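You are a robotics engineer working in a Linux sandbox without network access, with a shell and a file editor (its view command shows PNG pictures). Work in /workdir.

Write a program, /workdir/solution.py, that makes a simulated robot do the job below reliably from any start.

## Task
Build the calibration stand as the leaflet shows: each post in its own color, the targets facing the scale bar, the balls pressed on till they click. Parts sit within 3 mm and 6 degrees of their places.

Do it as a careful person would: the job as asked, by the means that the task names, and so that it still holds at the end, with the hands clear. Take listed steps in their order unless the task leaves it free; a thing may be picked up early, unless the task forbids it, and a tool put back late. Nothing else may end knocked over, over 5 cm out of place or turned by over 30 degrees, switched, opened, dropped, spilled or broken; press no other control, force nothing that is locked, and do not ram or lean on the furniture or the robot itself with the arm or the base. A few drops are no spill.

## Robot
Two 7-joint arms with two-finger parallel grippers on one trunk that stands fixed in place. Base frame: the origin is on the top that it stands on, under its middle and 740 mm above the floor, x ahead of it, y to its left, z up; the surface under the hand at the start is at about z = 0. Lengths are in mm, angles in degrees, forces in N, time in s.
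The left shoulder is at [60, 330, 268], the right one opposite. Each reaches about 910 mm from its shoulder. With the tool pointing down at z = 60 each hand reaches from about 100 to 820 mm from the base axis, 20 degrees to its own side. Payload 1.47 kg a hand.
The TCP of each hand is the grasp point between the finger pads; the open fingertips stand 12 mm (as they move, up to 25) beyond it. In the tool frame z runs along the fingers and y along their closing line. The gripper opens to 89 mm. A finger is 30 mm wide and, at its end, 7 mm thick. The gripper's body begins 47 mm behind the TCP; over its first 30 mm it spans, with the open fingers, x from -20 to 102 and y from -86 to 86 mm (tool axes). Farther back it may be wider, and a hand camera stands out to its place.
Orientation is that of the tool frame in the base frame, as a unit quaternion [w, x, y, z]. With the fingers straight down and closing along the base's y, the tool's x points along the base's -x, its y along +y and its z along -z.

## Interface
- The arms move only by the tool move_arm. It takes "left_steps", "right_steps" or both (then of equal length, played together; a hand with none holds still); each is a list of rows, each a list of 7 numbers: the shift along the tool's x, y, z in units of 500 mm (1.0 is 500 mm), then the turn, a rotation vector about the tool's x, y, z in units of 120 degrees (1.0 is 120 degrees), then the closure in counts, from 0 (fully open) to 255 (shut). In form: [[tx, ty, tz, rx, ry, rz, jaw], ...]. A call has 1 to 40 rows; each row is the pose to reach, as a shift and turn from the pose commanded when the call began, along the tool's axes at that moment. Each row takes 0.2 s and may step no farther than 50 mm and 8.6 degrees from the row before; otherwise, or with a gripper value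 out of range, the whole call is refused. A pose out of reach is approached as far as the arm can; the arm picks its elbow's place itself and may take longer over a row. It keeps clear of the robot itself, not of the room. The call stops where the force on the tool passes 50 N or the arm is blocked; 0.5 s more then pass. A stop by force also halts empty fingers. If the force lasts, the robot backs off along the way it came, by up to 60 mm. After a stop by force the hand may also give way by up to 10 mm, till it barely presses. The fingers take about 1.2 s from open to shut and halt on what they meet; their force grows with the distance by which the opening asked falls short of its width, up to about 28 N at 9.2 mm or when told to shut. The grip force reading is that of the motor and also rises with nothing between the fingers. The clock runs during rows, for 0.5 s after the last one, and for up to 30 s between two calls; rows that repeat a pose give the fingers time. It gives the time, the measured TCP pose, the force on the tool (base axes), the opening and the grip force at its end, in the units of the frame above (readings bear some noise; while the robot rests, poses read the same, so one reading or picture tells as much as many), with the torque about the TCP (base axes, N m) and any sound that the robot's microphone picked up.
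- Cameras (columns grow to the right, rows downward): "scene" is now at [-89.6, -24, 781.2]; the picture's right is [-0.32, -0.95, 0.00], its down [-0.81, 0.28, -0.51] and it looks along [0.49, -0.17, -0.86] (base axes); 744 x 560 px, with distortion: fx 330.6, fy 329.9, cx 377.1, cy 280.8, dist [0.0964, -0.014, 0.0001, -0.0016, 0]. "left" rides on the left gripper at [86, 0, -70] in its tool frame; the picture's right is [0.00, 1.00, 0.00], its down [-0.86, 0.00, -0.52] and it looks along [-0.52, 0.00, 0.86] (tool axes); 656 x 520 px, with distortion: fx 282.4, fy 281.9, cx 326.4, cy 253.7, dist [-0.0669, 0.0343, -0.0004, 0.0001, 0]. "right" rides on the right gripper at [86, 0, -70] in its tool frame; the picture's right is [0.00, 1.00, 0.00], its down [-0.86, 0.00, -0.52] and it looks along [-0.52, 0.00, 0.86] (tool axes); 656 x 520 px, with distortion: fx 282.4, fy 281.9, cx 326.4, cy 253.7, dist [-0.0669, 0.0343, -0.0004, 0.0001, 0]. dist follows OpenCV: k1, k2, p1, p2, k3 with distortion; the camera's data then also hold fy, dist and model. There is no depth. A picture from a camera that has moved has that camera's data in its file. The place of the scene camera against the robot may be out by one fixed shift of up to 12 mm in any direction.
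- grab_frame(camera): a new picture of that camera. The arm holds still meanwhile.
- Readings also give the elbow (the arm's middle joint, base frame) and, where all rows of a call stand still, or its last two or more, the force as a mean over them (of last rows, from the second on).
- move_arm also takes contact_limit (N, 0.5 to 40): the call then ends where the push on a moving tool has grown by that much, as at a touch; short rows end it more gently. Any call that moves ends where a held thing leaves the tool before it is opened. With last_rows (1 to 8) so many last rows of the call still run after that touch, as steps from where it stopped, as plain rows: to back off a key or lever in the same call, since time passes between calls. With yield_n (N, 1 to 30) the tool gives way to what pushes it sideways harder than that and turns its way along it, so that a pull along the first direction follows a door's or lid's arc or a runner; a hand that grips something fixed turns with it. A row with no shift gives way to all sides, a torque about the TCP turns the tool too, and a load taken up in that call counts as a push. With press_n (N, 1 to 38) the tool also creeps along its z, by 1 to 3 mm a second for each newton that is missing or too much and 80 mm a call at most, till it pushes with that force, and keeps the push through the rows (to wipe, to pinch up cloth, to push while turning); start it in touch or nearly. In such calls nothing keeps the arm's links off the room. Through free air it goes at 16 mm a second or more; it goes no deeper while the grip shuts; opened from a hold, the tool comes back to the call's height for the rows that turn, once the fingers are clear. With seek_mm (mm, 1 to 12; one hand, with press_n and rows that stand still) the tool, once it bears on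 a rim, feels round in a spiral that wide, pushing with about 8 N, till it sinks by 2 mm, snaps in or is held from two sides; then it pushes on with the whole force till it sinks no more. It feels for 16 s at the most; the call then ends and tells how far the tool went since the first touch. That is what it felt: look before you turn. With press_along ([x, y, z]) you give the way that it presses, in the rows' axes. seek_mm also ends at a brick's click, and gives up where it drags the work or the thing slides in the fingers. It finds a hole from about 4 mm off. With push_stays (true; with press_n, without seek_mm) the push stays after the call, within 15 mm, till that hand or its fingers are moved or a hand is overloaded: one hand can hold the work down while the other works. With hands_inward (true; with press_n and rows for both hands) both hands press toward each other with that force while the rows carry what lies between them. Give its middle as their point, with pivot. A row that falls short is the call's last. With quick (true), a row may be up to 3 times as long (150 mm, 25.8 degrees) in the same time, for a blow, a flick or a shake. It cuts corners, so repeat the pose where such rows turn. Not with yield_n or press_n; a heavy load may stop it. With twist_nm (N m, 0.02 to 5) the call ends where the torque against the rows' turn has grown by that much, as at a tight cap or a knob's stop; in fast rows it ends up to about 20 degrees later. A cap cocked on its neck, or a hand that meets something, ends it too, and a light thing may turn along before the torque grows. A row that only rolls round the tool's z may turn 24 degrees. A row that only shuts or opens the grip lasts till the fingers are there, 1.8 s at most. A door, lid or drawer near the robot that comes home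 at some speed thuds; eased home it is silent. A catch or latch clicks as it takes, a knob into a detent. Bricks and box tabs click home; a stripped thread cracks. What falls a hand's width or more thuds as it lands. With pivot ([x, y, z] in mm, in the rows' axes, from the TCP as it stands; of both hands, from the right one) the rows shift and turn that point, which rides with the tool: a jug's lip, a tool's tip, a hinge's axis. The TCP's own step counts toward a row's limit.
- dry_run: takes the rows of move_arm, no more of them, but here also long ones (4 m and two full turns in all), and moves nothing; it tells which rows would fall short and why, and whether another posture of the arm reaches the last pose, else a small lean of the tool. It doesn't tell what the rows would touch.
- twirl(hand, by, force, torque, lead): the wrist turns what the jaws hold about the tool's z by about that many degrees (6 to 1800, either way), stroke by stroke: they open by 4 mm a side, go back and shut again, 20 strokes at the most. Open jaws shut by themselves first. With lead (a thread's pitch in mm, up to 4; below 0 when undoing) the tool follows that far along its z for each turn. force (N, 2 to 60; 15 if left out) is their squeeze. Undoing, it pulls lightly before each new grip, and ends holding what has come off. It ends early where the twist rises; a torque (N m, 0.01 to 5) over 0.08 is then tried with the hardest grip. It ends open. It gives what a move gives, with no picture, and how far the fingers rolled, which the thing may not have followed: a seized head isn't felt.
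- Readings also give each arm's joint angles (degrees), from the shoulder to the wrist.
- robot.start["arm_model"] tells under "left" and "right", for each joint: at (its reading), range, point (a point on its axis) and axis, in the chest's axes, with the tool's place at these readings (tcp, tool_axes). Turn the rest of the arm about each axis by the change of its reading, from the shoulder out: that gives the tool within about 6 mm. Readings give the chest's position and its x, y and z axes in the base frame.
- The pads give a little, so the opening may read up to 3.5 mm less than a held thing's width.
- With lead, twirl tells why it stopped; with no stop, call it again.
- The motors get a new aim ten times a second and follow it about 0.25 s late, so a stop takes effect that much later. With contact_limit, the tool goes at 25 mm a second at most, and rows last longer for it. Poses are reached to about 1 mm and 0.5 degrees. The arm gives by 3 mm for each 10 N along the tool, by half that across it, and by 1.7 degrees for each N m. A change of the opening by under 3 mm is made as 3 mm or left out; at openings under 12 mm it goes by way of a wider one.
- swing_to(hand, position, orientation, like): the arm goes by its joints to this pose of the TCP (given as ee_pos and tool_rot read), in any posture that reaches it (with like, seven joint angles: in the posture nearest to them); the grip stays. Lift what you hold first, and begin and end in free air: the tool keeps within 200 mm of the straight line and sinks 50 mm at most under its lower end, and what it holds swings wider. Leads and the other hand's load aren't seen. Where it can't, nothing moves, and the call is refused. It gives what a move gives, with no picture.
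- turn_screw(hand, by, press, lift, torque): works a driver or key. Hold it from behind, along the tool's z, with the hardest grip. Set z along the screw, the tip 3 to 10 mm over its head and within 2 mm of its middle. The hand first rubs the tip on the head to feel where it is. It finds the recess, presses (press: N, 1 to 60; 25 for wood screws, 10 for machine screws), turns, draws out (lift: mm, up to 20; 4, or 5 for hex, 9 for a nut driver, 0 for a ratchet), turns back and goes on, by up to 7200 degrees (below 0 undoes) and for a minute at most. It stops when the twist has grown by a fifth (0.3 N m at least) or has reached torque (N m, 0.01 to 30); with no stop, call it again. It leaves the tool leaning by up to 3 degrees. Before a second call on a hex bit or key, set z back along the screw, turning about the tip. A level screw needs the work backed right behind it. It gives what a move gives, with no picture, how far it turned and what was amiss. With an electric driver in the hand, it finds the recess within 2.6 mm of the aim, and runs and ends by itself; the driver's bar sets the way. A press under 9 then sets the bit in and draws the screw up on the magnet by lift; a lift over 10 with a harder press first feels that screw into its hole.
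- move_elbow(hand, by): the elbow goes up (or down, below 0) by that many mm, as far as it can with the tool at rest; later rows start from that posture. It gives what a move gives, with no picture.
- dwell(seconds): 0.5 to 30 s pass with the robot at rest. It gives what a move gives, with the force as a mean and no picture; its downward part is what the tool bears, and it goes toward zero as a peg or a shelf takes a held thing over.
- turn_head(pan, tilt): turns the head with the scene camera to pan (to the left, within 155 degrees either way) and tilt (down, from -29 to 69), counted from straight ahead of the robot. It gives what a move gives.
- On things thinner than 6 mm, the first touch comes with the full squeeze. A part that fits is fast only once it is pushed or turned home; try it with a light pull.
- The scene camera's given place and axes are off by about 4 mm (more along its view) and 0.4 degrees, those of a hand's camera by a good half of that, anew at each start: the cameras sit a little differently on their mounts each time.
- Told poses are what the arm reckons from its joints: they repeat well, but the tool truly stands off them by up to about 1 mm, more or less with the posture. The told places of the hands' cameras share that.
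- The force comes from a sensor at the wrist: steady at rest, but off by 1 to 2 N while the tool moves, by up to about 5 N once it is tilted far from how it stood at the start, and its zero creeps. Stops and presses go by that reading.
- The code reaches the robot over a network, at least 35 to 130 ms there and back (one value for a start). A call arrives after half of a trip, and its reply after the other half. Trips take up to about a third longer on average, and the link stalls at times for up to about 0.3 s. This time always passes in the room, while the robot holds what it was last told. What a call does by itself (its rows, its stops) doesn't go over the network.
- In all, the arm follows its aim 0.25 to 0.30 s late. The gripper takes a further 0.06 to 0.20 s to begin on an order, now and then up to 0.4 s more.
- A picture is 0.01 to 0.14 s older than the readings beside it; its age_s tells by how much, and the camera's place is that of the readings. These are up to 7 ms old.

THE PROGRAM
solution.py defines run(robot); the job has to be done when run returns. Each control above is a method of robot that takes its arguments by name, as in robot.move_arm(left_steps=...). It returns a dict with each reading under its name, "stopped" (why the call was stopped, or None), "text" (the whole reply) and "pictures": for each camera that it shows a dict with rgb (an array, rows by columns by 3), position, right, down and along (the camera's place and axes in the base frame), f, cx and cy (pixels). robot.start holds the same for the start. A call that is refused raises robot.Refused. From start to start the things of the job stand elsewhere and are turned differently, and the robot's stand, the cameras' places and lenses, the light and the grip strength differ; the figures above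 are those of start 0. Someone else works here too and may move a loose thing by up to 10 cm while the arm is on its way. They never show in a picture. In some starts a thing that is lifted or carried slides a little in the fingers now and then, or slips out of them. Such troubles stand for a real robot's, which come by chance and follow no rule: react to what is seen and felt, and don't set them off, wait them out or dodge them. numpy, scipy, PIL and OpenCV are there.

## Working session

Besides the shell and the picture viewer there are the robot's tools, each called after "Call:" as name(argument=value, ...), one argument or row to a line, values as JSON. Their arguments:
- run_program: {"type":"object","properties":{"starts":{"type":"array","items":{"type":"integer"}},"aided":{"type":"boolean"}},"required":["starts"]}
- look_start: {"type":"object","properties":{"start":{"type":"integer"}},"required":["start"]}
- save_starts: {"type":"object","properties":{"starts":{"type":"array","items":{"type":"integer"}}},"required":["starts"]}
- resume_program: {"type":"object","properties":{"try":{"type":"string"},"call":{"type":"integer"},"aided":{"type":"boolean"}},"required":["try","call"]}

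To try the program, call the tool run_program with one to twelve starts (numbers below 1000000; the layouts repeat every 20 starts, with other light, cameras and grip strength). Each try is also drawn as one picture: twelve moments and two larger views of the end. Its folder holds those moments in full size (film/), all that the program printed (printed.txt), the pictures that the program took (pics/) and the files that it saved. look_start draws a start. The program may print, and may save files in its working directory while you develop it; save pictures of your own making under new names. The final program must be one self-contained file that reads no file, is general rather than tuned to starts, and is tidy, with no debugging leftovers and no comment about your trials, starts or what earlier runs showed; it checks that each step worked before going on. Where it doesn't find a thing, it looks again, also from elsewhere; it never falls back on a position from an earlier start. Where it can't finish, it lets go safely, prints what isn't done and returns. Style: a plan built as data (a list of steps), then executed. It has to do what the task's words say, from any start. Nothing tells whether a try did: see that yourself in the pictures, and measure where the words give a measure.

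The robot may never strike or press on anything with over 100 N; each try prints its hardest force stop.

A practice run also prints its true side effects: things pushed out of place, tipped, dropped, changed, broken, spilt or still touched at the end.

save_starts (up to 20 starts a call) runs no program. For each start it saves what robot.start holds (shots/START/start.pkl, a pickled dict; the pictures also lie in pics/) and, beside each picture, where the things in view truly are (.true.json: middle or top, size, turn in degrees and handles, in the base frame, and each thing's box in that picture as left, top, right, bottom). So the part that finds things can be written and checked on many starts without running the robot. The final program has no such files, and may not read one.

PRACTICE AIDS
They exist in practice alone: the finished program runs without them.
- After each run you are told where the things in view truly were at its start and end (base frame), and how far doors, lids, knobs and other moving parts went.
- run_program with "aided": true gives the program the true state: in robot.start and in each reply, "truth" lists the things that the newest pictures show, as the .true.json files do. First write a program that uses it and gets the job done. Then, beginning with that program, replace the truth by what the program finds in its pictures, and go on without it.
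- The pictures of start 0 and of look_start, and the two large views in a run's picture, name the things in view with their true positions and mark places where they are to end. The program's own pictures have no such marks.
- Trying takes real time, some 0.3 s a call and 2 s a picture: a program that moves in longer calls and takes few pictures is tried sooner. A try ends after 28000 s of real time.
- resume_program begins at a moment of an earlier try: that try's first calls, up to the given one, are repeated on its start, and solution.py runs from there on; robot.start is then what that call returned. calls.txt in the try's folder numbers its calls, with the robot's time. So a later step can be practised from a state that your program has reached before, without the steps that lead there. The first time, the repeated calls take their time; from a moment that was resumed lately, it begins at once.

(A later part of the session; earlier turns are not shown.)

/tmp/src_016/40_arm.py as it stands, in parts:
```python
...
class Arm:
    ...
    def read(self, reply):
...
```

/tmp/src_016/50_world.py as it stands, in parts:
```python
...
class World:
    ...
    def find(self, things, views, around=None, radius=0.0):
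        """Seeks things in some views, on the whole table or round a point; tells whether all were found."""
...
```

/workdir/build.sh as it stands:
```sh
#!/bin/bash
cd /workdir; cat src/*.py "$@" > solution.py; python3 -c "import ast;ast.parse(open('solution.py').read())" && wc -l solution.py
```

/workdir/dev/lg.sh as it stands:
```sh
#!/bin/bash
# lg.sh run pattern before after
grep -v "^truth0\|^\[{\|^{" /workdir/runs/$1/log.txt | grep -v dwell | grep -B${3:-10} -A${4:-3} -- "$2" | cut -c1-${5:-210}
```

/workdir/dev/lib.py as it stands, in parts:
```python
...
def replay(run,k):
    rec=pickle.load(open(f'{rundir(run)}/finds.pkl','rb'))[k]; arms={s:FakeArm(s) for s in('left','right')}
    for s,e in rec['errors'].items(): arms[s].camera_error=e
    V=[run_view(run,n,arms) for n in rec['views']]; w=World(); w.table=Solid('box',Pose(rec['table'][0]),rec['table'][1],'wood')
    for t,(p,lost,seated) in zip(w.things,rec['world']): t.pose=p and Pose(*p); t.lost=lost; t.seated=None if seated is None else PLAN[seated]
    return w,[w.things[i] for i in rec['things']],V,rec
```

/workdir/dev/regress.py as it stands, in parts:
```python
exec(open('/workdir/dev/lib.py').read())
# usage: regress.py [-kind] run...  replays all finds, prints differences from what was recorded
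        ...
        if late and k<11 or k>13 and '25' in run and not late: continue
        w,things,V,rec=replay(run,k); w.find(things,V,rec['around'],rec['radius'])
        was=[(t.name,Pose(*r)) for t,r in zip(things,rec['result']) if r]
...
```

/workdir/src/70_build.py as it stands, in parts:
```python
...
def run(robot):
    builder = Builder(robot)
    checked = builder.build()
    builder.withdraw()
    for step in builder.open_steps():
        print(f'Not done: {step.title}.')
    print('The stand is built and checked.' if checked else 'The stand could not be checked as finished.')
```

Call:
run_program(
  starts=[47,50,51,54,55,56,58,59,60,62,64,65],
)

```text
start 47: the program ran to its end; ended at 695 s after 333 calls; force stops 0; side effects: none; picture: runs/017_start47/film.png
truly, at the start (base frame, mm): blue post middle [380.0, 415.0, 64.0], turned -90.0 degrees; red post middle [380.0, 355.0, 49.0], turned -90.0 degrees; yellow post middle [380.0, 295.0, 79.0], turned -90.0 degrees; checkered target middle [310.0, 395.0, 43.0], turned -90.0 degrees; checkered target middle [310.0, 315.0, 43.0], turned -90.0 degrees; scale bar middle [252.0, -196.0, 6.0], turned 42.0 degrees; white ball middle [477.0, -91.0, 24.0], turned -162.0 degrees; white ball middle [475.0, -247.0, 24.0], turned 76.0 degrees; white ball middle [347.0, -315.0, 24.0], turned 134.0 degrees; calibration plate middle [325.0, 100.0, 20.0], turned -90.0 degrees; leaflet middle [648.0, 150.0, 133.0], turned -85.0 degrees
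truly, at the end (base frame, mm): blue post middle [360.0, 15.0, 73.0], turned -150.0 degrees; red post middle [360.0, 185.0, 58.0], turned 165.0 degrees; yellow post middle [365.0, 100.0, 88.0], turned -172.0 degrees; checkered target middle [317.0, 148.0, 52.0], turned -90.0 degrees; checkered target middle [317.0, 52.0, 52.0], turned -90.0 degrees; scale bar middle [277.0, 100.0, 24.0], turned 90.0 degrees; white ball middle [360.0, 185.0, 112.0], turned 53.0 degrees; white ball middle [360.0, 15.0, 142.0], turned 177.0 degrees; white ball middle [365.0, 100.0, 172.0], turned 172.0 degrees
The stand is built and checked.

start 50: the simulator could not run this start; take another

start 51: the program ran to its end; ended at 882 s after 440 calls; force stops 0; side effects: none; picture: runs/017_start51/film.png
truly, at the start (base frame, mm): blue post middle [330.0, 315.0, 64.0], turned -90.0 degrees; red post middle [330.0, 255.0, 49.0], turned -90.0 degrees; yellow post middle [330.0, 195.0, 79.0], turned -90.0 degrees; checkered target middle [260.0, 295.0, 43.0], turned -90.0 degrees; checkered target middle [260.0, 215.0, 43.0], turned -90.0 degrees; scale bar middle [125.0, -201.0, 6.0], turned -22.0 degrees; white ball middle [324.0, -335.0, 33.0], turned -19.0 degrees; white ball middle [244.0, -328.0, 24.0], turned -150.0 degrees; white ball middle [393.0, -92.0, 24.0], turned -162.0 degrees; leaflet middle [558.0, 53.0, 133.0], turned -83.0 degrees; calibration plate middle [275.0, 0.0, 20.0], turned -90.0 degrees
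truly, at the end (base frame, mm): blue post middle [310.0, -85.0, 73.0], turned 150.0 degrees; red post middle [310.0, 85.0, 58.0], turned -104.0 degrees; yellow post middle [315.0, 0.0, 88.0], turned -50.0 degrees; checkered target middle [267.0, 48.0, 52.0], turned -90.0 degrees; checkered target middle [267.0, -48.0, 52.0], turned -90.0 degrees; scale bar middle [227.0, 0.0, 24.0], turned 90.0 degrees; white ball middle [310.0, -85.0, 142.0], turned 80.0 degrees; white ball middle [315.0, 0.0, 172.0], turned 58.0 degrees; white ball middle [310.0, 85.0, 112.0], turned -61.0 degrees
Going back over it: the target slipped out of the fingers.
Going back over it: the target doesn't seem to sit right.
Going back over it: the fingers missed the ball.
The stand is built and checked.

start 54: the simulator could not run this start; take another

start 55: the simulator could not run this start; take another

start 56: the simulator could not run this start; take another

start 58: the program ran to its end; ended at 803 s after 365 calls; force stops 0; side effects: none; picture: runs/017_start58/film.png
truly, at the start (base frame, mm): blue post middle [380.0, 165.0, 64.0], turned -90.0 degrees; red post middle [380.0, 105.0, 49.0], turned -90.0 degrees; yellow post middle [380.0, 45.0, 79.0], turned -90.0 degrees; checkered target middle [310.0, 145.0, 43.0], turned -90.0 degrees; checkered target middle [310.0, 65.0, 43.0], turned -90.0 degrees; scale bar middle [308.0, -397.0, 6.0], turned -69.0 degrees; white ball middle [234.0, -326.0, 24.0], turned -175.0 degrees; white ball middle [464.0, -213.0, 24.0], turned -3.0 degrees; calibration plate middle [325.0, -150.0, 20.0], turned -90.0 degrees; leaflet middle [649.0, -126.0, 133.0], turned -86.0 degrees
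truly, at the end (base frame, mm): blue post middle [360.0, -235.0, 73.0], turned -165.0 degrees; red post middle [360.0, -65.0, 58.0], turned 149.0 degrees; yellow post middle [365.0, -150.0, 88.0], turned -163.0 degrees; checkered target middle [317.0, -102.0, 52.0], turned -90.0 degrees; checkered target middle [317.0, -198.0, 52.0], turned -90.0 degrees; scale bar middle [277.0, -150.0, 24.0], turned 90.0 degrees; white ball middle [360.0, -235.0, 142.0], turned 140.0 degrees; white ball middle [360.0, -65.0, 112.0], turned -91.0 degrees
Going back over it: the blue post is not where it was.
Going back over it: the blue post is not where it was.
The stand is built and checked.

start 59: the program ran to its end; ended at 664 s after 334 calls; force stops 0; side effects: none; picture: runs/017_start59/film.png
truly, at the start (base frame, mm): blue post middle [330.0, 415.0, 64.0], turned -90.0 degrees; red post middle [330.0, 355.0, 49.0], turned -90.0 degrees; yellow post middle [330.0, 295.0, 79.0], turned -90.0 degrees; checkered target middle [260.0, 395.0, 43.0], turned -90.0 degrees; checkered target middle [260.0, 315.0, 43.0], turned -90.0 degrees; scale bar middle [120.0, -171.0, 6.0], turned 54.0 degrees; white ball middle [126.0, 9.0, 24.0], turned -31.0 degrees; white ball middle [222.0, -206.0, 24.0], turned -99.0 degrees; white ball middle [289.0, -318.0, 24.0], turned 68.0 degrees; leaflet middle [524.0, 27.0, 133.0], turned -78.0 degrees; calibration plate middle [275.0, 100.0, 20.0], turned -90.0 degrees; camera lens middle [640.0, 680.0, 40.0], turned -90.0 degrees
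truly, at the end (base frame, mm): blue post middle [310.0, 15.0, 73.0], turned -106.0 degrees; red post middle [310.0, 185.0, 58.0], turned -151.0 degrees; yellow post middle [315.0, 100.0, 88.0], turned -59.0 degrees; checkered target middle [267.0, 148.0, 52.0], turned -90.0 degrees; checkered target middle [267.0, 52.0, 52.0], turned -90.0 degrees; scale bar middle [227.0, 100.0, 24.0], turned -90.0 degrees; white ball middle [310.0, 185.0, 112.0], turned -97.0 degrees; white ball middle [310.0, 15.0, 142.0], turned 79.0 degrees; white ball middle [315.0, 100.0, 172.0], turned 123.0 degrees
Going back over it: the target is not where it was.
The stand is built and checked.

start 60: the simulator could not run this start; take another

start 62: the simulator could not run this start; take another

start 64: the simulator could not run this start; take another

start 65: the program ran to its end; ended at 732 s after 340 calls; force stops 0; side effects: none; picture: runs/017_start65/film.png
truly, at the start (base frame, mm): blue post middle [380.0, 265.0, 64.0], turned -90.0 degrees; red post middle [380.0, 205.0, 49.0], turned -90.0 degrees; yellow post middle [380.0, 145.0, 79.0], turned -90.0 degrees; checkered target middle [310.0, 245.0, 43.0], turned -90.0 degrees; checkered target middle [310.0, 165.0, 43.0], turned -90.0 degrees; scale bar middle [110.0, -151.0, 6.0], turned -163.0 degrees; white ball middle [244.0, -272.0, 24.0], turned -113.0 degrees; white ball middle [470.0, -28.0, 24.0], turned 125.0 degrees; white ball middle [316.0, -224.0, 24.0], turned -170.0 degrees; leaflet middle [655.0, 42.0, 133.0], turned -78.0 degrees; calibration plate middle [325.0, -50.0, 20.0], turned -90.0 degrees
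truly, at the end (base frame, mm): blue post middle [360.0, -135.0, 73.0], turned -88.0 degrees; red post middle [360.0, 35.0, 58.0], turned 106.0 degrees; yellow post middle [365.0, -50.0, 88.0], turned -152.0 degrees; checkered target middle [317.0, -2.0, 52.0], turned -90.0 degrees; checkered target middle [317.0, -98.0, 52.0], turned -91.0 degrees; scale bar middle [277.0, -50.0, 24.0], turned 90.0 degrees; white ball middle [365.0, -50.0, 172.0], turned -149.0 degrees; white ball middle [360.0, 35.0, 112.0], turned -124.0 degrees; white ball middle [360.0, -135.0, 142.0], turned -116.0 degrees
Going back over it: the fingers missed the scale bar.
The stand is built and checked.
```

```bash
cd /workdir; free -m; df -h /workdir /tmp | cat; du -sh runs; for d in runs/017_*; do echo $d $(ls $d | wc -l) "$(tail -1 $d/log.txt 2>/dev/null| cut -c1-120)"; done; ls runs/017_start50 | tail -5; cat /sys/fs/cgroup/memory.max /sys/fs/cgroup/memory.peak /sys/fs/cgroup/memory.events 2>/dev/null
```

```text
               total        used        free      shared  buff/cache   available
Mem:            3984         374        3340          13         500        3610
Swap:              0           0           0
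Filesystem      Size  Used Avail Use% Mounted on
/dev/vda        252G  6.2G   75G   8% /
/dev/vda        252G  6.2G   75G   8% /
4.8G	runs
runs/017_start47 80 END real 1417 cpu 177 sim 695.2 calls 333 
runs/017_start50 12   candidate case [ 699.5 -611.5   -0. ] z[-0. -0.  1.] yaw-116.7 seen 112 share 0.27 2519 0.93 1.0 
runs/017_start51 97 END real 1626 cpu 237 sim 882.4 calls 440 
runs/017_start54 12 found peg strip [ 380.2 -254.    -0.1] z[ 0. -0.  1.] yaw180.0 seen 552 share 0.78 
runs/017_start55 21 found scale bar [ 330.9 -469.3   -0. ] z[-0. -0.  1.] yaw25.6 seen 719 share 0.98 
runs/017_start56 12   candidate case [ 730.4 -613.5    0. ] z[-0. -0.  1.] yaw121.1 seen 186 share 0.15 1842 0.77 1.0 
runs/017_start58 87 END real 1539 cpu 218 sim 802.6 calls 365 
runs/017_start59 81 END real 1467 cpu 203 sim 663.7 calls 334 
runs/017_start60 21 found scale bar [ 329.4 -563.7    0. ] z[-0. -0.  1.] yaw-168.5 seen 683 share 0.98 
runs/017_start62 21 found scale bar [ 415.  -172.3   -0.3] z[-0.  0.  1.] yaw93.8 seen 1457 share 0.88 
runs/017_start64 21 found scale bar [183.  -51.4  -0.3] z[ 0. -0.  1.] yaw3.4 seen 1182 share 0.92 
runs/017_start65 83 END real 1496 cpu 209 sim 732.1 calls 340 
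view017.pkl
view022.pkl
view025.pkl
view028.pkl
view031.pkl
```

View /workdir/runs/017_start58/film.png

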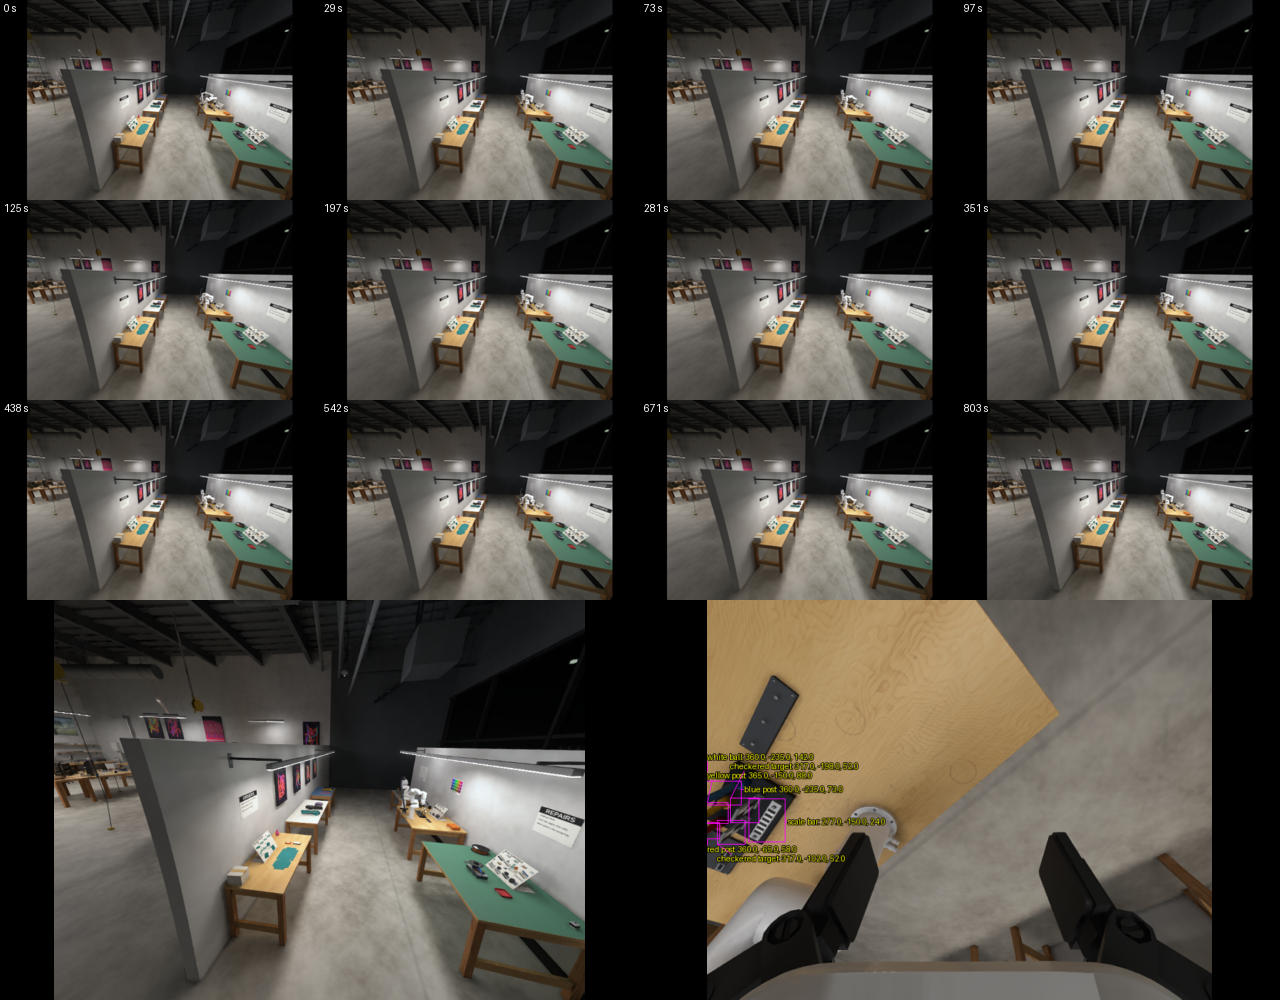

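View /workdir/v/a.png

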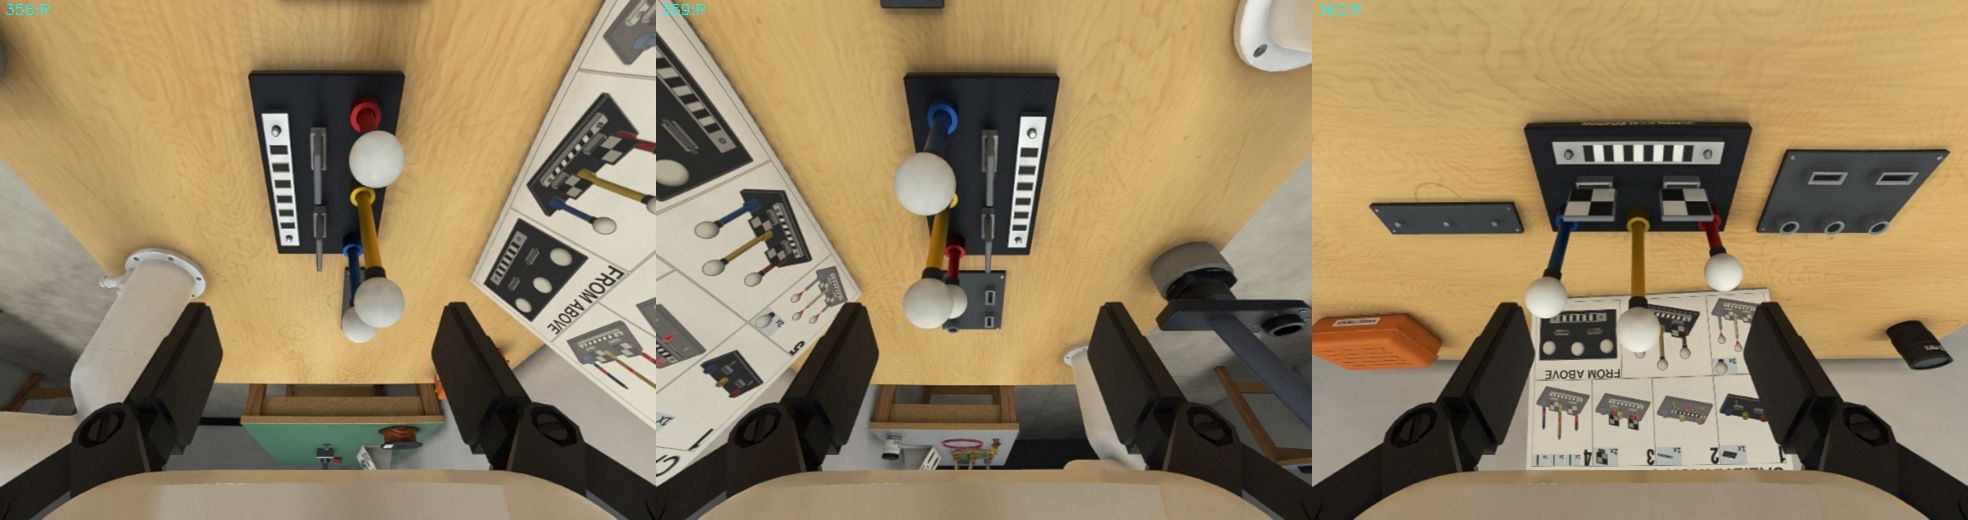

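```bash
cd /workdir && export OMP_NUM_THREADS=1 OPENBLAS_NUM_THREADS=1; (python3 dev/regress.py 017_start51 016_start48 > /tmp/reg.txt 2>&1 &) ; cat > dev/prof.py <<'EOF'
import cProfile,pstats
exec(open('/workdir/dev/lib.py').read())
w,things,V,rec=replay('017_start47',1)
cProfile.run("w.find(things,V,rec['around'],rec['radius'])",'/tmp/p.out')
pstats.Stats('/tmp/p.out').sort_stats('cumtime').print_stats(22)
EOF
python3 dev/prof.py | cut -c1-150 | tail -28; sleep 150; cat /tmp/reg.txt
```

```text
   Ordered by: cumulative time
   List reduced from 300 to 22 due to restriction <22>

   ncalls  tottime  percall  cumtime  percall filename:lineno(function)
        1    0.000    0.000   83.569   83.569 {built-in method builtins.exec}
        1    0.000    0.000   83.569   83.569 <string>:1(<module>)
        1    0.005    0.005   83.568   83.568 /workdir/src/50_world.py:107(find)
        9    0.001    0.000   81.101    9.011 /workdir/src/50_world.py:187(best_match)
        9    0.023    0.003   58.868    6.541 /workdir/src/50_world.py:162(guesses)
       18    0.170    0.009   56.669    3.148 /workdir/src/34_find.py:124(rough_poses)
     3456   10.003    0.003   44.472    0.013 /workdir/src/34_find.py:49(votes)
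      198    8.413    0.042   44.328    0.224 /workdir/src/34_find.py:110(likeness)
2987/2715    0.118    0.000   24.096    0.009 {built-in method builtins.sum}
    15660   14.431    0.001   23.485    0.001 /workdir/src/30_vision.py:92(pixels)
        9    0.002    0.000   21.541    2.393 /workdir/src/50_world.py:169(examine)
       27    0.003    0.000   20.476    0.758 /workdir/src/50_world.py:154(refine)
      647    0.002    0.000   12.615    0.019 /workdir/src/50_world.py:130(gain)
    10999    0.059    0.000   12.589    0.001 /workdir/src/50_world.py:131(<genexpr>)
    10352    6.852    0.001   12.192    0.001 /workdir/src/34_find.py:57(gain)
      557    0.005    0.000   11.450    0.021 /workdir/src/50_world.py:148(merit)
      306    0.030    0.000   11.014    0.036 /workdir/src/34_find.py:134(<genexpr>)
46820/36527    0.054    0.000   10.888    0.000 {built-in method builtins.sorted}
       54    0.360    0.007   10.205    0.189 /workdir/src/32_fit.py:67(fit)
    14578    3.583    0.000   10.135    0.001 /workdir/src/10_math.py:191(cast)
     1620    0.460    0.000    8.493    0.005 /workdir/src/32_fit.py:9(find_edges)
    13808    4.502    0.000    8.353    0.001 /workdir/src/34_find.py:42(pixel_votes)


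017_start51 132s bal95/100 bal99/95 bal99/100 red89/72 blu95/77 tar95/74 tar94/92 tar97/82 tar90/45 bal96/100
     0:peg strip d7 a0 [ 329.3 -245.1   -0.1] z[ 0. -0.  1.] yaw-0.0 0.78
     0:case d6 a0 [ 653.  -557.2   -0. ] z[0. 0. 1.] yaw-175.0 0.53
```

```bash
cd /workdir && while pgrep -f regress.py >/dev/null; do sleep 3; done; cat /tmp/reg.txt; ./build.sh dev/spy.py; rm -rf runs/00[1-8]_*/pics runs/017_start{50,54,55,56,60,62,64}/view*.pkl; dev/lg.sh 017_start51 "TROUBLE the target" 12 14 170
```

```text
017_start51 132s bal95/100 bal99/95 bal99/100 red89/72 blu95/77 tar95/74 tar94/92 tar97/82 tar90/45 bal96/100
     0:peg strip d7 a0 [ 329.3 -245.1   -0.1] z[ 0. -0.  1.] yaw-0.0 0.78
     0:case d6 a0 [ 653.  -557.2   -0. ] z[0. 0. 1.] yaw-175.0 0.53
016_start48 154s bal89/96 bal98/95 bal95/77 red89/77 blu92/66 tar93/97 tar88/93
     1:scale bar d0 a180 [ 118.8 -169.6    0.2] z[-0. -0.  1.] yaw-89.8 0.96
     1:blue post d2 a0 [379.2 364.4   9.1] z[ 0. -0.  1.] yaw130.3 0.77
2163 solution.py
sight target #142 [266.  -48.   18.5] z[-0.01 -0.    1.  ] yaw-0.7 seen 292 share 0.92   moved [-0.8 -0.   0.8] [-0.1 -0.2 -0.7]
carry target in the left slot, facing the bar left [261.5 295.2  67.5] z[-0.21  0.   -0.98] yaw179.8 [268.3  48.   78.5] z[-0.2   0.   -0.98] yaw-179.9 2.7 
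 [143] t310 swing l  [262.2, 294.4, 252.5] F [0.0, -0.4, 0.2] op 64.8 off0  
 [144] t311 swing l  [261.7, 295.0, 132.6] F [-0.3, -0.4, 0.4] op 64.8 off1  
 [146] picture left 
sight target #146 [259.3 295.1   7.1] z[0. 0. 1.] yaw0.3 seen 299 share 0.90   moved [-0.4 -0.   0.1] [-0.1 -0.   0.5]
 [148] t315 move_ l {'contact_limit': 12} [261.1, 294.9, 113.1] F [0.4, -0.5, -0.2] op 64.8   
 [149] t318 move_ l {'contact_limit': 8} [261.0, 295.0, 67.4] F [-0.2, -0.5, -0.3] op 64.8   
 [150] t320 move_ l  [261.2, 295.0, 67.6] F [-0.1, -0.5, 0.1] op 50.0   
 [151] picture left 
sight target #151 [259.6 295.2   7.5] z[0. 0. 1.] yaw0.3 seen 322 share 0.95   moved [0.4 0.1 0.4] [0.  0.1 0. ]
 [152] t323 move_ l  [261.0, 295.2, 132.4] F [-0.1, -0.3, -0.4] op 34.3  STOP:  row 10 : the held thing left the tool  
TROUBLE the target slipped out of the fingers 
 [153] t326 move_ l  [261.0, 295.2, 132.3] F [-0.1, -0.3, -0.3] op 44.0   
 [154] t330 move_ l {'contact_limit': 15} [267.5, 295.3, 197.2] F [0.0, -0.1, -0.4] op 44.0   
 [155] t333 swing l  [260.1, 216.4, 213.5] F [-0.5, -0.2, 0.2] op 44.0 off0  
 [157] t337 move_ l  [260.1, 216.5, 213.4] F [-0.5, -0.3, 0.2] op 88.7   
 [158] picture left 
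 [159] t340 swing l  [339.1, 295.3, 213.5] F [-0.2, -0.4, -0.4] op 88.7 off1  
 [161] picture left 
leads target [158, 161] (array([257., 259.,  43.]), 251) (array([258., 269.,  42.]), 241) (array([257., 252.,  44.]), 193) (array([235., 262.,  27.]), 180) (array([259., 
find 11 target [158, 161] [256.77 258.64  43.38] 40 
  candidate target [258.2 296.3  30.8] z[ 0.01 -0.97  0.23] yaw2.2 seen 169 share 0.97 373 0.82 0.88 
found target [258.2 296.3  30.8] z[ 0.01 -0.97  0.23] yaw2.2 seen 169 share 0.97 
carry target in the left slot, facing the bar left [258. 238.  50.] z[ 0.06  0.71 -0.7 ] yaw-80.8 [266.5  53.6  79. ] z[ 0.   -0.53 -0.85] yaw-90.0 10.7 
 [162] t349 move_ l  [339.0, 295.8, 213.5] F [-0.3, -0.8, -0.3] op 21.6   
 [163] t350 swing l  [339.0, 295.5, 248.9] F [0.1, -0.9, -0.2] op 21.6 off0  
--
sight target #180 [265.9  49.9  42.2] z[-0.01 -0.06  1.  ] yaw-0.5 seen 64 share 0.80   moved [-1.4  0.3  2.2] [ 3.1 -0.3 -0.4]
 [181] t379 move_ l {'contact_limit': 6} [266.0, 52.5, 90.7] F [0.0, 0.3, 0.0] op 6.0  STOP:  row 9 : the force on the tool changed by as much as was asked  
insert [ 0.42 -0.38 13.23] [0.  0.3 0. ] 
 [182] t381 move_ l {'contact_limit': 6} [265.8, 52.5, 90.8] F [0.5, -0.1, 0.2] op 6.0  STOP:  row 3 : the force on the tool changed by as much as was asked  
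again [ 0.22 -0.38 13.33] [ 0.5 -0.1  0.2] 
 [183] t386 move_ l {'press_n': 10, 'seek_mm': 4} [261.2, 51.5, 76.0] F [0.1, -0.3, -0.2] op 6.0  STOP:  row 5 : it sank and bears again, or is held from two sides the le
seek [-4.38 -1.38 -1.47] [ 0.1 -0.3 -0.2] 
 [184] t388 move_ l  [261.2, 51.5, 76.0] F [0.2, -0.6, -0.5] op 21.9   
 [185] t390 move_ l  [261.2, 51.9, 140.7] F [0.6, 0.1, -0.8] op 21.9   
 [186] picture left 
sight plate #186 [275.1  -0.5   0.3] z[-0. -0.  1.] yaw0.1 seen 439 share 0.93   moved [0.2 0.3 0.1] [0.  0.  0.1]
sight target #186 [267.4  44.5  18.2] z[0.02 0.01 1.  ] yaw-0.5 seen 67 share 0.28   moved [ 1.3 -1.9 -0.1] [-0.9  1.  -0.4]
TROUBLE the target doesn't seem to sit right 
 [187] t393 move_ l  [261.1, 51.9, 140.6] F [0.6, 0.1, -0.9] op 32.0   
 [188] t396 move_ l {'contact_limit': 15} [264.3, 70.0, 202.6] F [0.6, -0.3, -0.6] op 32.0   
 [189] t400 swing l  [335.5, 8.1, 213.2] F [-0.3, -0.3, 0.0] op 32.0 off5  
 [191] t404 move_ l  [335.7, 8.1, 213.5] F [-0.5, -0.4, 0.0] op 88.7   
 [192] picture left 
 [193] t408 swing l  [228.0, -20.8, 213.8] F [-0.4, 0.0, -0.1] op 88.7 off1  
 [195] picture left 
leads target [192, 195] (array([286.,  45.,  33.]), 136) 
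find 12 target [192, 195] [285.54  44.86  32.76] 40 
  candidate target [247.7  45.7  44.9] z[ 0.93 -0.01 -0.36] yaw178.4 seen 338 share 0.90 307 0.44 0.88 
found target [247.7  45.7  44.9] z[ 0.93 -0.01 -0.36] yaw178.4 seen 338 share 0.90 
detour target left [282.1  45.4  45.4] z[-0.21  0.01 -0.98] yaw-0.4 [495.1 402.8  27.7] z[-0.18  0.11 -0.98] yaw-30.4 tar9 
 [196] t436 move_ l  [228.3, -20.8, 213.9] F [-0.3, 0.2, -0.3] op 64.8   
 [197] t438 swing l  [282.3, 45.6, 145.5] F [-0.2, -0.3, -0.4] op 64.8 off1  
```

Call:
run_program(
  starts=[50,54,55,56,60,62,64,67,68,70,71,74],
)

```text
start 50: the program ran to its end; ended at 618 s after 334 calls; force stops 0; side effects: none; picture: runs/018_start50/film.png
truly, at the start (base frame, mm): blue post middle [330.0, 315.0, 64.0], turned -90.0 degrees; red post middle [330.0, 255.0, 49.0], turned -90.0 degrees; yellow post middle [330.0, 195.0, 79.0], turned -90.0 degrees; checkered target middle [260.0, 295.0, 43.0], turned -90.0 degrees; checkered target middle [260.0, 215.0, 43.0], turned -90.0 degrees; scale bar middle [113.0, -221.0, 6.0], turned -158.0 degrees; white ball middle [442.0, 40.0, 24.0], turned 176.0 degrees; white ball middle [414.0, -171.0, 24.0], turned -1.0 degrees; white ball middle [243.0, -186.0, 24.0], turned 74.0 degrees; leaflet middle [586.0, -53.0, 133.0], turned -90.0 degrees; camera lens middle [640.0, 580.0, 40.0], turned -90.0 degrees; calibration plate middle [275.0, 0.0, 20.0], turned -90.0 degrees
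truly, at the end (base frame, mm): blue post middle [310.0, -85.0, 73.0], turned -121.0 degrees; red post middle [310.0, 85.0, 58.0], turned 179.0 degrees; yellow post middle [315.0, 0.0, 88.0], turned -107.0 degrees; checkered target middle [267.0, 48.0, 52.0], turned -90.0 degrees; checkered target middle [267.0, -48.0, 52.0], turned -90.0 degrees; scale bar middle [227.0, 0.0, 24.0], turned 90.0 degrees; white ball middle [310.0, 85.0, 112.0], turned 53.0 degrees; white ball middle [310.0, -85.0, 142.0], turned -110.0 degrees; white ball middle [315.0, 0.0, 172.0], turned -56.0 degrees
Going back over it: the ball is not where it was.
The stand is built and checked.

start 54: the program ran to its end; ended at 687 s after 364 calls; force stops 0; side effects: none; picture: runs/018_start54/film.png
truly, at the start (base frame, mm): blue post middle [380.0, 315.0, 64.0], turned -90.0 degrees; red post middle [380.0, 255.0, 49.0], turned -90.0 degrees; yellow post middle [380.0, 195.0, 79.0], turned -90.0 degrees; checkered target middle [310.0, 295.0, 43.0], turned -90.0 degrees; checkered target middle [310.0, 215.0, 43.0], turned -90.0 degrees; scale bar middle [321.0, -244.0, 6.0], turned -75.0 degrees; white ball middle [189.0, -301.0, 24.0], turned 29.0 degrees; white ball middle [293.0, -393.0, 24.0], turned 49.0 degrees; white ball middle [532.0, -303.0, 24.0], turned 59.0 degrees; leaflet middle [614.0, 26.0, 133.0], turned -106.0 degrees; calibration plate middle [325.0, 0.0, 20.0], turned -90.0 degrees
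truly, at the end (base frame, mm): blue post middle [360.0, -85.0, 73.0], turned -130.0 degrees; red post middle [360.0, 85.0, 58.0], turned -134.0 degrees; yellow post middle [365.0, 0.0, 88.0], turned -13.0 degrees; checkered target middle [317.0, 48.0, 52.0], turned -91.0 degrees; checkered target middle [317.0, -48.0, 52.0], turned -90.0 degrees; scale bar middle [277.0, 0.0, 24.0], turned 90.0 degrees; white ball middle [365.0, 0.0, 172.0], turned -160.0 degrees; white ball middle [360.0, -85.0, 142.0], turned 166.0 degrees; white ball middle [360.0, 85.0, 112.0], turned -132.0 degrees
Going back over it: the blue post slipped out of the fingers.
The stand is built and checked.

start 55: the program ran to its end; ended at 904 s after 445 calls; force stops 0; side effects: none; picture: runs/018_start55/film.png
truly, at the start (base frame, mm): blue post middle [330.0, 265.0, 64.0], turned -90.0 degrees; red post middle [330.0, 205.0, 49.0], turned -90.0 degrees; yellow post middle [330.0, 145.0, 79.0], turned -90.0 degrees; checkered target middle [260.0, 245.0, 43.0], turned -90.0 degrees; checkered target middle [260.0, 165.0, 43.0], turned -90.0 degrees; scale bar middle [331.0, -469.0, 6.0], turned 26.0 degrees; white ball middle [423.0, -32.0, 24.0], turned 87.0 degrees; white ball middle [129.0, -187.0, 24.0], turned 110.0 degrees; white ball middle [396.0, -103.0, 24.0], turned 93.0 degrees; leaflet middle [594.0, -39.0, 133.0], turned -99.0 degrees; calibration plate middle [275.0, -50.0, 20.0], turned -90.0 degrees
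truly, at the end (base frame, mm): blue post middle [310.0, -135.0, 73.0], turned -120.0 degrees; red post middle [310.0, 35.0, 58.0], turned 82.0 degrees; yellow post middle [315.0, -50.0, 88.0], turned 6.0 degrees; checkered target middle [269.0, -2.0, 52.0], turned -90.0 degrees; checkered target middle [265.0, -98.0, 52.0], turned -90.0 degrees; scale bar middle [227.0, -50.0, 24.0], turned 90.0 degrees; white ball middle [310.0, 35.0, 112.0], turned -170.0 degrees; white ball middle [315.0, -50.0, 172.0], turned -11.0 degrees; white ball middle [310.0, -135.0, 142.0], turned 75.0 degrees
Going back over it: the target doesn't seem to sit right.
Going back over it: the yellow post won't go in.
Going back over it: the yellow post slipped out of the fingers.
Going back over it: the red post slipped out of the fingers.
Going back over it: the fingers met something above the red post.
Going back over it: the red post doesn't seem to sit right.
The stand is built and checked.

start 56: the program ran to its end; ended at 609 s after 332 calls; force stops 0; side effects: none; picture: runs/018_start56/film.png
truly, at the start (base frame, mm): blue post middle [380.0, 315.0, 64.0], turned -90.0 degrees; red post middle [380.0, 255.0, 49.0], turned -90.0 degrees; yellow post middle [380.0, 195.0, 79.0], turned -90.0 degrees; checkered target middle [310.0, 295.0, 43.0], turned -90.0 degrees; checkered target middle [310.0, 215.0, 43.0], turned -90.0 degrees; scale bar middle [336.0, -404.0, 6.0], turned -76.0 degrees; white ball middle [291.0, -256.0, 24.0], turned -149.0 degrees; white ball middle [481.0, -304.0, 24.0], turned -30.0 degrees; white ball middle [298.0, -181.0, 24.0], turned 133.0 degrees; leaflet middle [622.0, 2.0, 133.0], turned -88.0 degrees; calibration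 plate middle [325.0, 0.0, 20.0], turned -90.0 degrees
truly, at the end (base frame, mm): blue post middle [360.0, -85.0, 73.0], turned -15.0 degrees; red post middle [360.0, 85.0, 58.0], turned 24.0 degrees; yellow post middle [365.0, 0.0, 88.0], turned -121.0 degrees; checkered target middle [317.0, 48.0, 52.0], turned -91.0 degrees; checkered target middle [317.0, -48.0, 52.0], turned -90.0 degrees; scale bar middle [277.0, 0.0, 24.0], turned -90.0 degrees; white ball middle [360.0, -85.0, 142.0], turned -11.0 degrees; white ball middle [365.0, 0.0, 172.0], turned 8.0 degrees; white ball middle [360.0, 85.0, 112.0], turned 150.0 degrees
The stand is built and checked.

start 60: the program ran to its end; ended at 712 s after 372 calls; force stops 0; side effects: none; picture: runs/018_start60/film.png
truly, at the start (base frame, mm): blue post middle [380.0, 165.0, 64.0], turned -90.0 degrees; red post middle [380.0, 105.0, 49.0], turned -90.0 degrees; yellow post middle [380.0, 45.0, 79.0], turned -90.0 degrees; checkered target middle [310.0, 145.0, 43.0], turned -90.0 degrees; checkered target middle [310.0, 65.0, 43.0], turned -90.0 degrees; scale bar middle [329.0, -564.0, 6.0], turned 11.0 degrees; white ball middle [468.0, -217.0, 24.0], turned 122.0 degrees; white ball middle [231.0, -416.0, 24.0], turned -72.0 degrees; white ball middle [200.0, -216.0, 24.0], turned 55.0 degrees; calibration plate middle [325.0, -150.0, 20.0], turned -90.0 degrees; leaflet middle [639.0, -266.0, 133.0], turned -83.0 degrees
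truly, at the end (base frame, mm): blue post middle [360.0, -235.0, 73.0], turned -78.0 degrees; red post middle [360.0, -65.0, 58.0], turned -27.0 degrees; yellow post middle [365.0, -150.0, 88.0], turned -136.0 degrees; checkered target middle [317.0, -102.0, 52.0], turned -90.0 degrees; checkered target middle [317.0, -198.0, 52.0], turned -90.0 degrees; scale bar middle [277.0, -150.0, 24.0], turned 90.0 degrees; white ball middle [365.0, -150.0, 172.0], turned -165.0 degrees; white ball middle [360.0, -235.0, 142.0], turned 85.0 degrees; white ball middle [360.0, -65.0, 112.0], turned -171.0 degrees
Going back over it: the fingers missed the ball.
The stand is built and checked.

start 62: the program ran to its end; ended at 824 s after 450 calls; force stops 0; side effects: none; picture: runs/018_start62/film.png
truly, at the start (base frame, mm): blue post middle [330.0, 215.0, 64.0], turned -90.0 degrees; red post middle [330.0, 155.0, 49.0], turned -90.0 degrees; yellow post middle [330.0, 95.0, 79.0], turned -90.0 degrees; checkered target middle [260.0, 195.0, 43.0], turned -90.0 degrees; checkered target middle [260.0, 115.0, 43.0], turned -90.0 degrees; scale bar middle [415.0, -171.0, 6.0], turned 94.0 degrees; white ball middle [403.0, -77.0, 24.0], turned -45.0 degrees; white ball middle [311.0, -420.0, 33.0], turned -93.0 degrees; white ball middle [239.0, -438.0, 24.0], turned -92.0 degrees; calibration plate middle [275.0, -100.0, 20.0], turned -90.0 degrees; leaflet middle [621.0, -152.0, 133.0], turned -79.0 degrees
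truly, at the end (base frame, mm): blue post middle [310.0, -185.0, 73.0], turned -169.0 degrees; red post middle [310.0, -15.0, 58.0], turned 166.0 degrees; yellow post middle [315.0, -100.0, 88.0], turned -78.0 degrees; checkered target middle [267.0, -52.0, 52.0], turned -90.0 degrees; checkered target middle [267.0, -148.0, 52.0], turned -90.0 degrees; scale bar middle [227.0, -100.0, 24.0], turned 90.0 degrees; white ball middle [310.0, -15.0, 112.0], turned 24.0 degrees; white ball middle [310.0, -185.0, 142.0], turned 22.0 degrees; white ball middle [315.0, -100.0, 172.0], turned -66.0 degrees
Going back over it: the blue post won't go in.
Going back over it: the blue post slipped out of the fingers.
Going back over it: the ball slipped out of the fingers.
The stand is built and checked.

start 64: the program ran to its end; ended at 585 s after 328 calls; force stops 0; side effects: none; picture: runs/018_start64/film.png
truly, at the start (base frame, mm): blue post middle [380.0, 415.0, 64.0], turned -90.0 degrees; red post middle [380.0, 355.0, 49.0], turned -90.0 degrees; yellow post middle [380.0, 295.0, 79.0], turned -90.0 degrees; checkered target middle [310.0, 395.0, 43.0], turned -90.0 degrees; checkered target middle [310.0, 315.0, 43.0], turned -90.0 degrees; scale bar middle [183.0, -52.0, 6.0], turned 3.0 degrees; white ball middle [251.0, -77.0, 17.0], turned -70.0 degrees; white ball middle [359.0, -262.0, 24.0], turned -174.0 degrees; white ball middle [249.0, -116.0, 24.0], turned -57.0 degrees; leaflet middle [554.0, -22.0, 133.0], turned -100.0 degrees; calibration plate middle [325.0, 100.0, 20.0], turned -90.0 degrees
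truly, at the end (base frame, mm): blue post middle [360.0, 15.0, 73.0], turned -93.0 degrees; red post middle [360.0, 185.0, 58.0], turned -96.0 degrees; yellow post middle [365.0, 100.0, 88.0], turned -61.0 degrees; checkered target middle [317.0, 148.0, 52.0], turned -91.0 degrees; checkered target middle [317.0, 52.0, 52.0], turned -91.0 degrees; scale bar middle [277.0, 100.0, 24.0], turned 90.0 degrees; white ball middle [365.0, 100.0, 172.0], turned 149.0 degrees; white ball middle [360.0, 15.0, 142.0], turned -130.0 degrees; white ball middle [360.0, 185.0, 112.0], turned -89.0 degrees
The stand is built and checked.

start 67: the program ran to its end; ended at 605 s after 336 calls; force stops 0; side effects: none; picture: runs/018_start67/film.png
truly, at the start (base frame, mm): blue post middle [380.0, 415.0, 64.0], turned -90.0 degrees; red post middle [380.0, 355.0, 49.0], turned -90.0 degrees; yellow post middle [380.0, 295.0, 79.0], turned -90.0 degrees; checkered target middle [310.0, 395.0, 43.0], turned -90.0 degrees; checkered target middle [310.0, 315.0, 43.0], turned -90.0 degrees; scale bar middle [252.0, -196.0, 6.0], turned 42.0 degrees; white ball middle [477.0, -91.0, 24.0], turned -162.0 degrees; white ball middle [475.0, -247.0, 24.0], turned 76.0 degrees; white ball middle [348.0, -315.0, 24.0], turned 134.0 degrees; leaflet middle [648.0, 150.0, 133.0], turned -85.0 degrees; calibration plate middle [325.0, 100.0, 20.0], turned -90.0 degrees; camera lens middle [690.0, 680.0, 40.0], turned -90.0 degrees
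truly, at the end (base frame, mm): blue post middle [360.0, 15.0, 73.0], turned -148.0 degrees; red post middle [360.0, 185.0, 58.0], turned -45.0 degrees; yellow post middle [365.0, 100.0, 88.0], turned 1.0 degrees; checkered target middle [317.0, 148.0, 52.0], turned -91.0 degrees; checkered target middle [317.0, 52.0, 52.0], turned -90.0 degrees; scale bar middle [277.0, 100.0, 24.0], turned 90.0 degrees; white ball middle [360.0, 185.0, 112.0], turned 46.0 degrees; white ball middle [360.0, 15.0, 142.0], turned 117.0 degrees; white ball middle [365.0, 100.0, 172.0], turned 148.0 degrees
The stand is built and checked.

start 68: the program ran to its end; ended at 587 s after 321 calls; force stops 0; side effects: none; picture: runs/018_start68/film.png
truly, at the start (base frame, mm): blue post middle [380.0, 365.0, 64.0], turned -90.0 degrees; red post middle [380.0, 305.0, 49.0], turned -90.0 degrees; yellow post middle [380.0, 245.0, 79.0], turned -90.0 degrees; checkered target middle [310.0, 345.0, 43.0], turned -90.0 degrees; checkered target middle [310.0, 265.0, 43.0], turned -90.0 degrees; scale bar middle [119.0, -170.0, 6.0], turned -90.0 degrees; white ball middle [216.0, -305.0, 24.0], turned -75.0 degrees; white ball middle [268.0, -147.0, 24.0], turned 150.0 degrees; white ball middle [495.0, 22.0, 24.0], turned -179.0 degrees; leaflet middle [672.0, 74.0, 133.0], turned -97.0 degrees; calibration plate middle [325.0, 50.0, 20.0], turned -90.0 degrees
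truly, at the end (base frame, mm): blue post middle [360.0, -35.0, 73.0], turned -59.0 degrees; red post middle [360.0, 135.0, 58.0], turned -25.0 degrees; yellow post middle [365.0, 50.0, 88.0], turned -126.0 degrees; checkered target middle [317.0, 98.0, 52.0], turned -91.0 degrees; checkered target middle [317.0, 2.0, 52.0], turned -90.0 degrees; scale bar middle [277.0, 50.0, 24.0], turned 90.0 degrees; white ball middle [365.0, 50.0, 172.0], turned 68.0 degrees; white ball middle [360.0, -35.0, 142.0], turned -167.0 degrees; white ball middle [360.0, 135.0, 112.0], turned 161.0 degrees
The stand is built and checked.

start 70: the program ran to its end; ended at 857 s after 469 calls; force stops 0; side effects: none; picture: runs/018_start70/film.png
truly, at the start (base frame, mm): blue post middle [330.0, 315.0, 64.0], turned -90.0 degrees; red post middle [330.0, 255.0, 49.0], turned -90.0 degrees; yellow post middle [330.0, 195.0, 79.0], turned -90.0 degrees; checkered target middle [260.0, 295.0, 43.0], turned -90.0 degrees; checkered target middle [260.0, 215.0, 43.0], turned -90.0 degrees; scale bar middle [113.0, -221.0, 6.0], turned -158.0 degrees; white ball middle [442.0, 40.0, 24.0], turned 176.0 degrees; white ball middle [414.0, -171.0, 24.0], turned -1.0 degrees; white ball middle [243.0, -186.0, 24.0], turned 74.0 degrees; leaflet middle [586.0, -53.0, 133.0], turned -90.0 degrees; calibration plate middle [275.0, 0.0, 20.0], turned -90.0 degrees
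truly, at the end (base frame, mm): blue post middle [310.0, -85.0, 73.0], turned -120.0 degrees; red post middle [310.0, 85.0, 58.0], turned -120.0 degrees; yellow post middle [315.0, 0.0, 88.0], turned -50.0 degrees; checkered target middle [267.0, -48.0, 52.0], turned -90.0 degrees; checkered target middle [267.0, 48.0, 52.0], turned -90.0 degrees; scale bar middle [227.0, 0.0, 24.0], turned 90.0 degrees; white ball middle [315.0, 0.0, 172.0], turned 68.0 degrees; white ball middle [310.0, 85.0, 112.0], turned -26.0 degrees; white ball middle [310.0, -85.0, 142.0], turned 114.0 degrees
Going back over it: the target slipped out of the fingers.
Going back over it: the target slipped out of the fingers.
Going back over it: the target has turned in the fingers.
Going back over it: the target slipped out of the fingers.
Going back over it: the ball is not where it was.
The stand is built and checked.

start 71: the program ran to its end; ended at 628 s after 325 calls; force stops 0; side effects: none; picture: runs/018_start71/film.png
truly, at the start (base frame, mm): blue post middle [330.0, 315.0, 64.0], turned -90.0 degrees; red post middle [330.0, 255.0, 49.0], turned -90.0 degrees; yellow post middle [330.0, 195.0, 79.0], turned -90.0 degrees; checkered target middle [260.0, 295.0, 43.0], turned -90.0 degrees; checkered target middle [260.0, 215.0, 43.0], turned -90.0 degrees; scale bar middle [125.0, -201.0, 6.0], turned -22.0 degrees; white ball middle [324.0, -335.0, 33.0], turned -19.0 degrees; white ball middle [244.0, -328.0, 24.0], turned -150.0 degrees; white ball middle [393.0, -92.0, 24.0], turned -162.0 degrees; leaflet middle [558.0, 53.0, 133.0], turned -83.0 degrees; calibration plate middle [275.0, 0.0, 20.0], turned -90.0 degrees
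truly, at the end (base frame, mm): blue post middle [310.0, -85.0, 73.0], turned -142.0 degrees; red post middle [310.0, 85.0, 58.0], turned -102.0 degrees; yellow post middle [315.0, 0.0, 88.0], turned 104.0 degrees; checkered target middle [267.0, 48.0, 52.0], turned -90.0 degrees; checkered target middle [267.0, -48.0, 52.0], turned -90.0 degrees; scale bar middle [227.0, -1.0, 24.0], turned 90.0 degrees; white ball middle [310.0, -85.0, 142.0], turned 43.0 degrees; white ball middle [315.0, 0.0, 172.0], turned -15.0 degrees; white ball middle [310.0, 85.0, 112.0], turned -76.0 degrees
The stand is built and checked.

start 74: the program ran to its end; ended at 676 s after 356 calls; force stops 0; side effects: none; picture: runs/018_start74/film.png
truly, at the start (base frame, mm): blue post middle [380.0, 315.0, 64.0], turned -90.0 degrees; red post middle [380.0, 255.0, 49.0], turned -90.0 degrees; yellow post middle [380.0, 195.0, 79.0], turned -90.0 degrees; checkered target middle [310.0, 295.0, 43.0], turned -90.0 degrees; checkered target middle [310.0, 215.0, 43.0], turned -90.0 degrees; scale bar middle [321.0, -244.0, 6.0], turned -75.0 degrees; white ball middle [189.0, -301.0, 24.0], turned 29.0 degrees; white ball middle [293.0, -393.0, 24.0], turned 49.0 degrees; white ball middle [532.0, -303.0, 24.0], turned 59.0 degrees; leaflet middle [614.0, 26.0, 133.0], turned -106.0 degrees; calibration plate middle [325.0, 0.0, 20.0], turned -90.0 degrees; camera lens middle [690.0, 580.0, 40.0], turned -90.0 degrees
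truly, at the end (base frame, mm): blue post middle [360.0, -85.0, 73.0], turned -150.0 degrees; red post middle [360.0, 85.0, 58.0], turned -133.0 degrees; yellow post middle [365.0, 0.0, 88.0], turned 155.0 degrees; checkered target middle [317.0, 48.0, 52.0], turned -90.0 degrees; checkered target middle [317.0, -48.0, 52.0], turned -90.0 degrees; scale bar middle [277.0, 0.0, 24.0], turned 90.0 degrees; white ball middle [365.0, 0.0, 172.0], turned 45.0 degrees; white ball middle [360.0, -85.0, 142.0], turned 50.0 degrees; white ball middle [360.0, 85.0, 112.0], turned 89.0 degrees
Going back over it: the target slipped out of the fingers.
The stand is built and checked.
```

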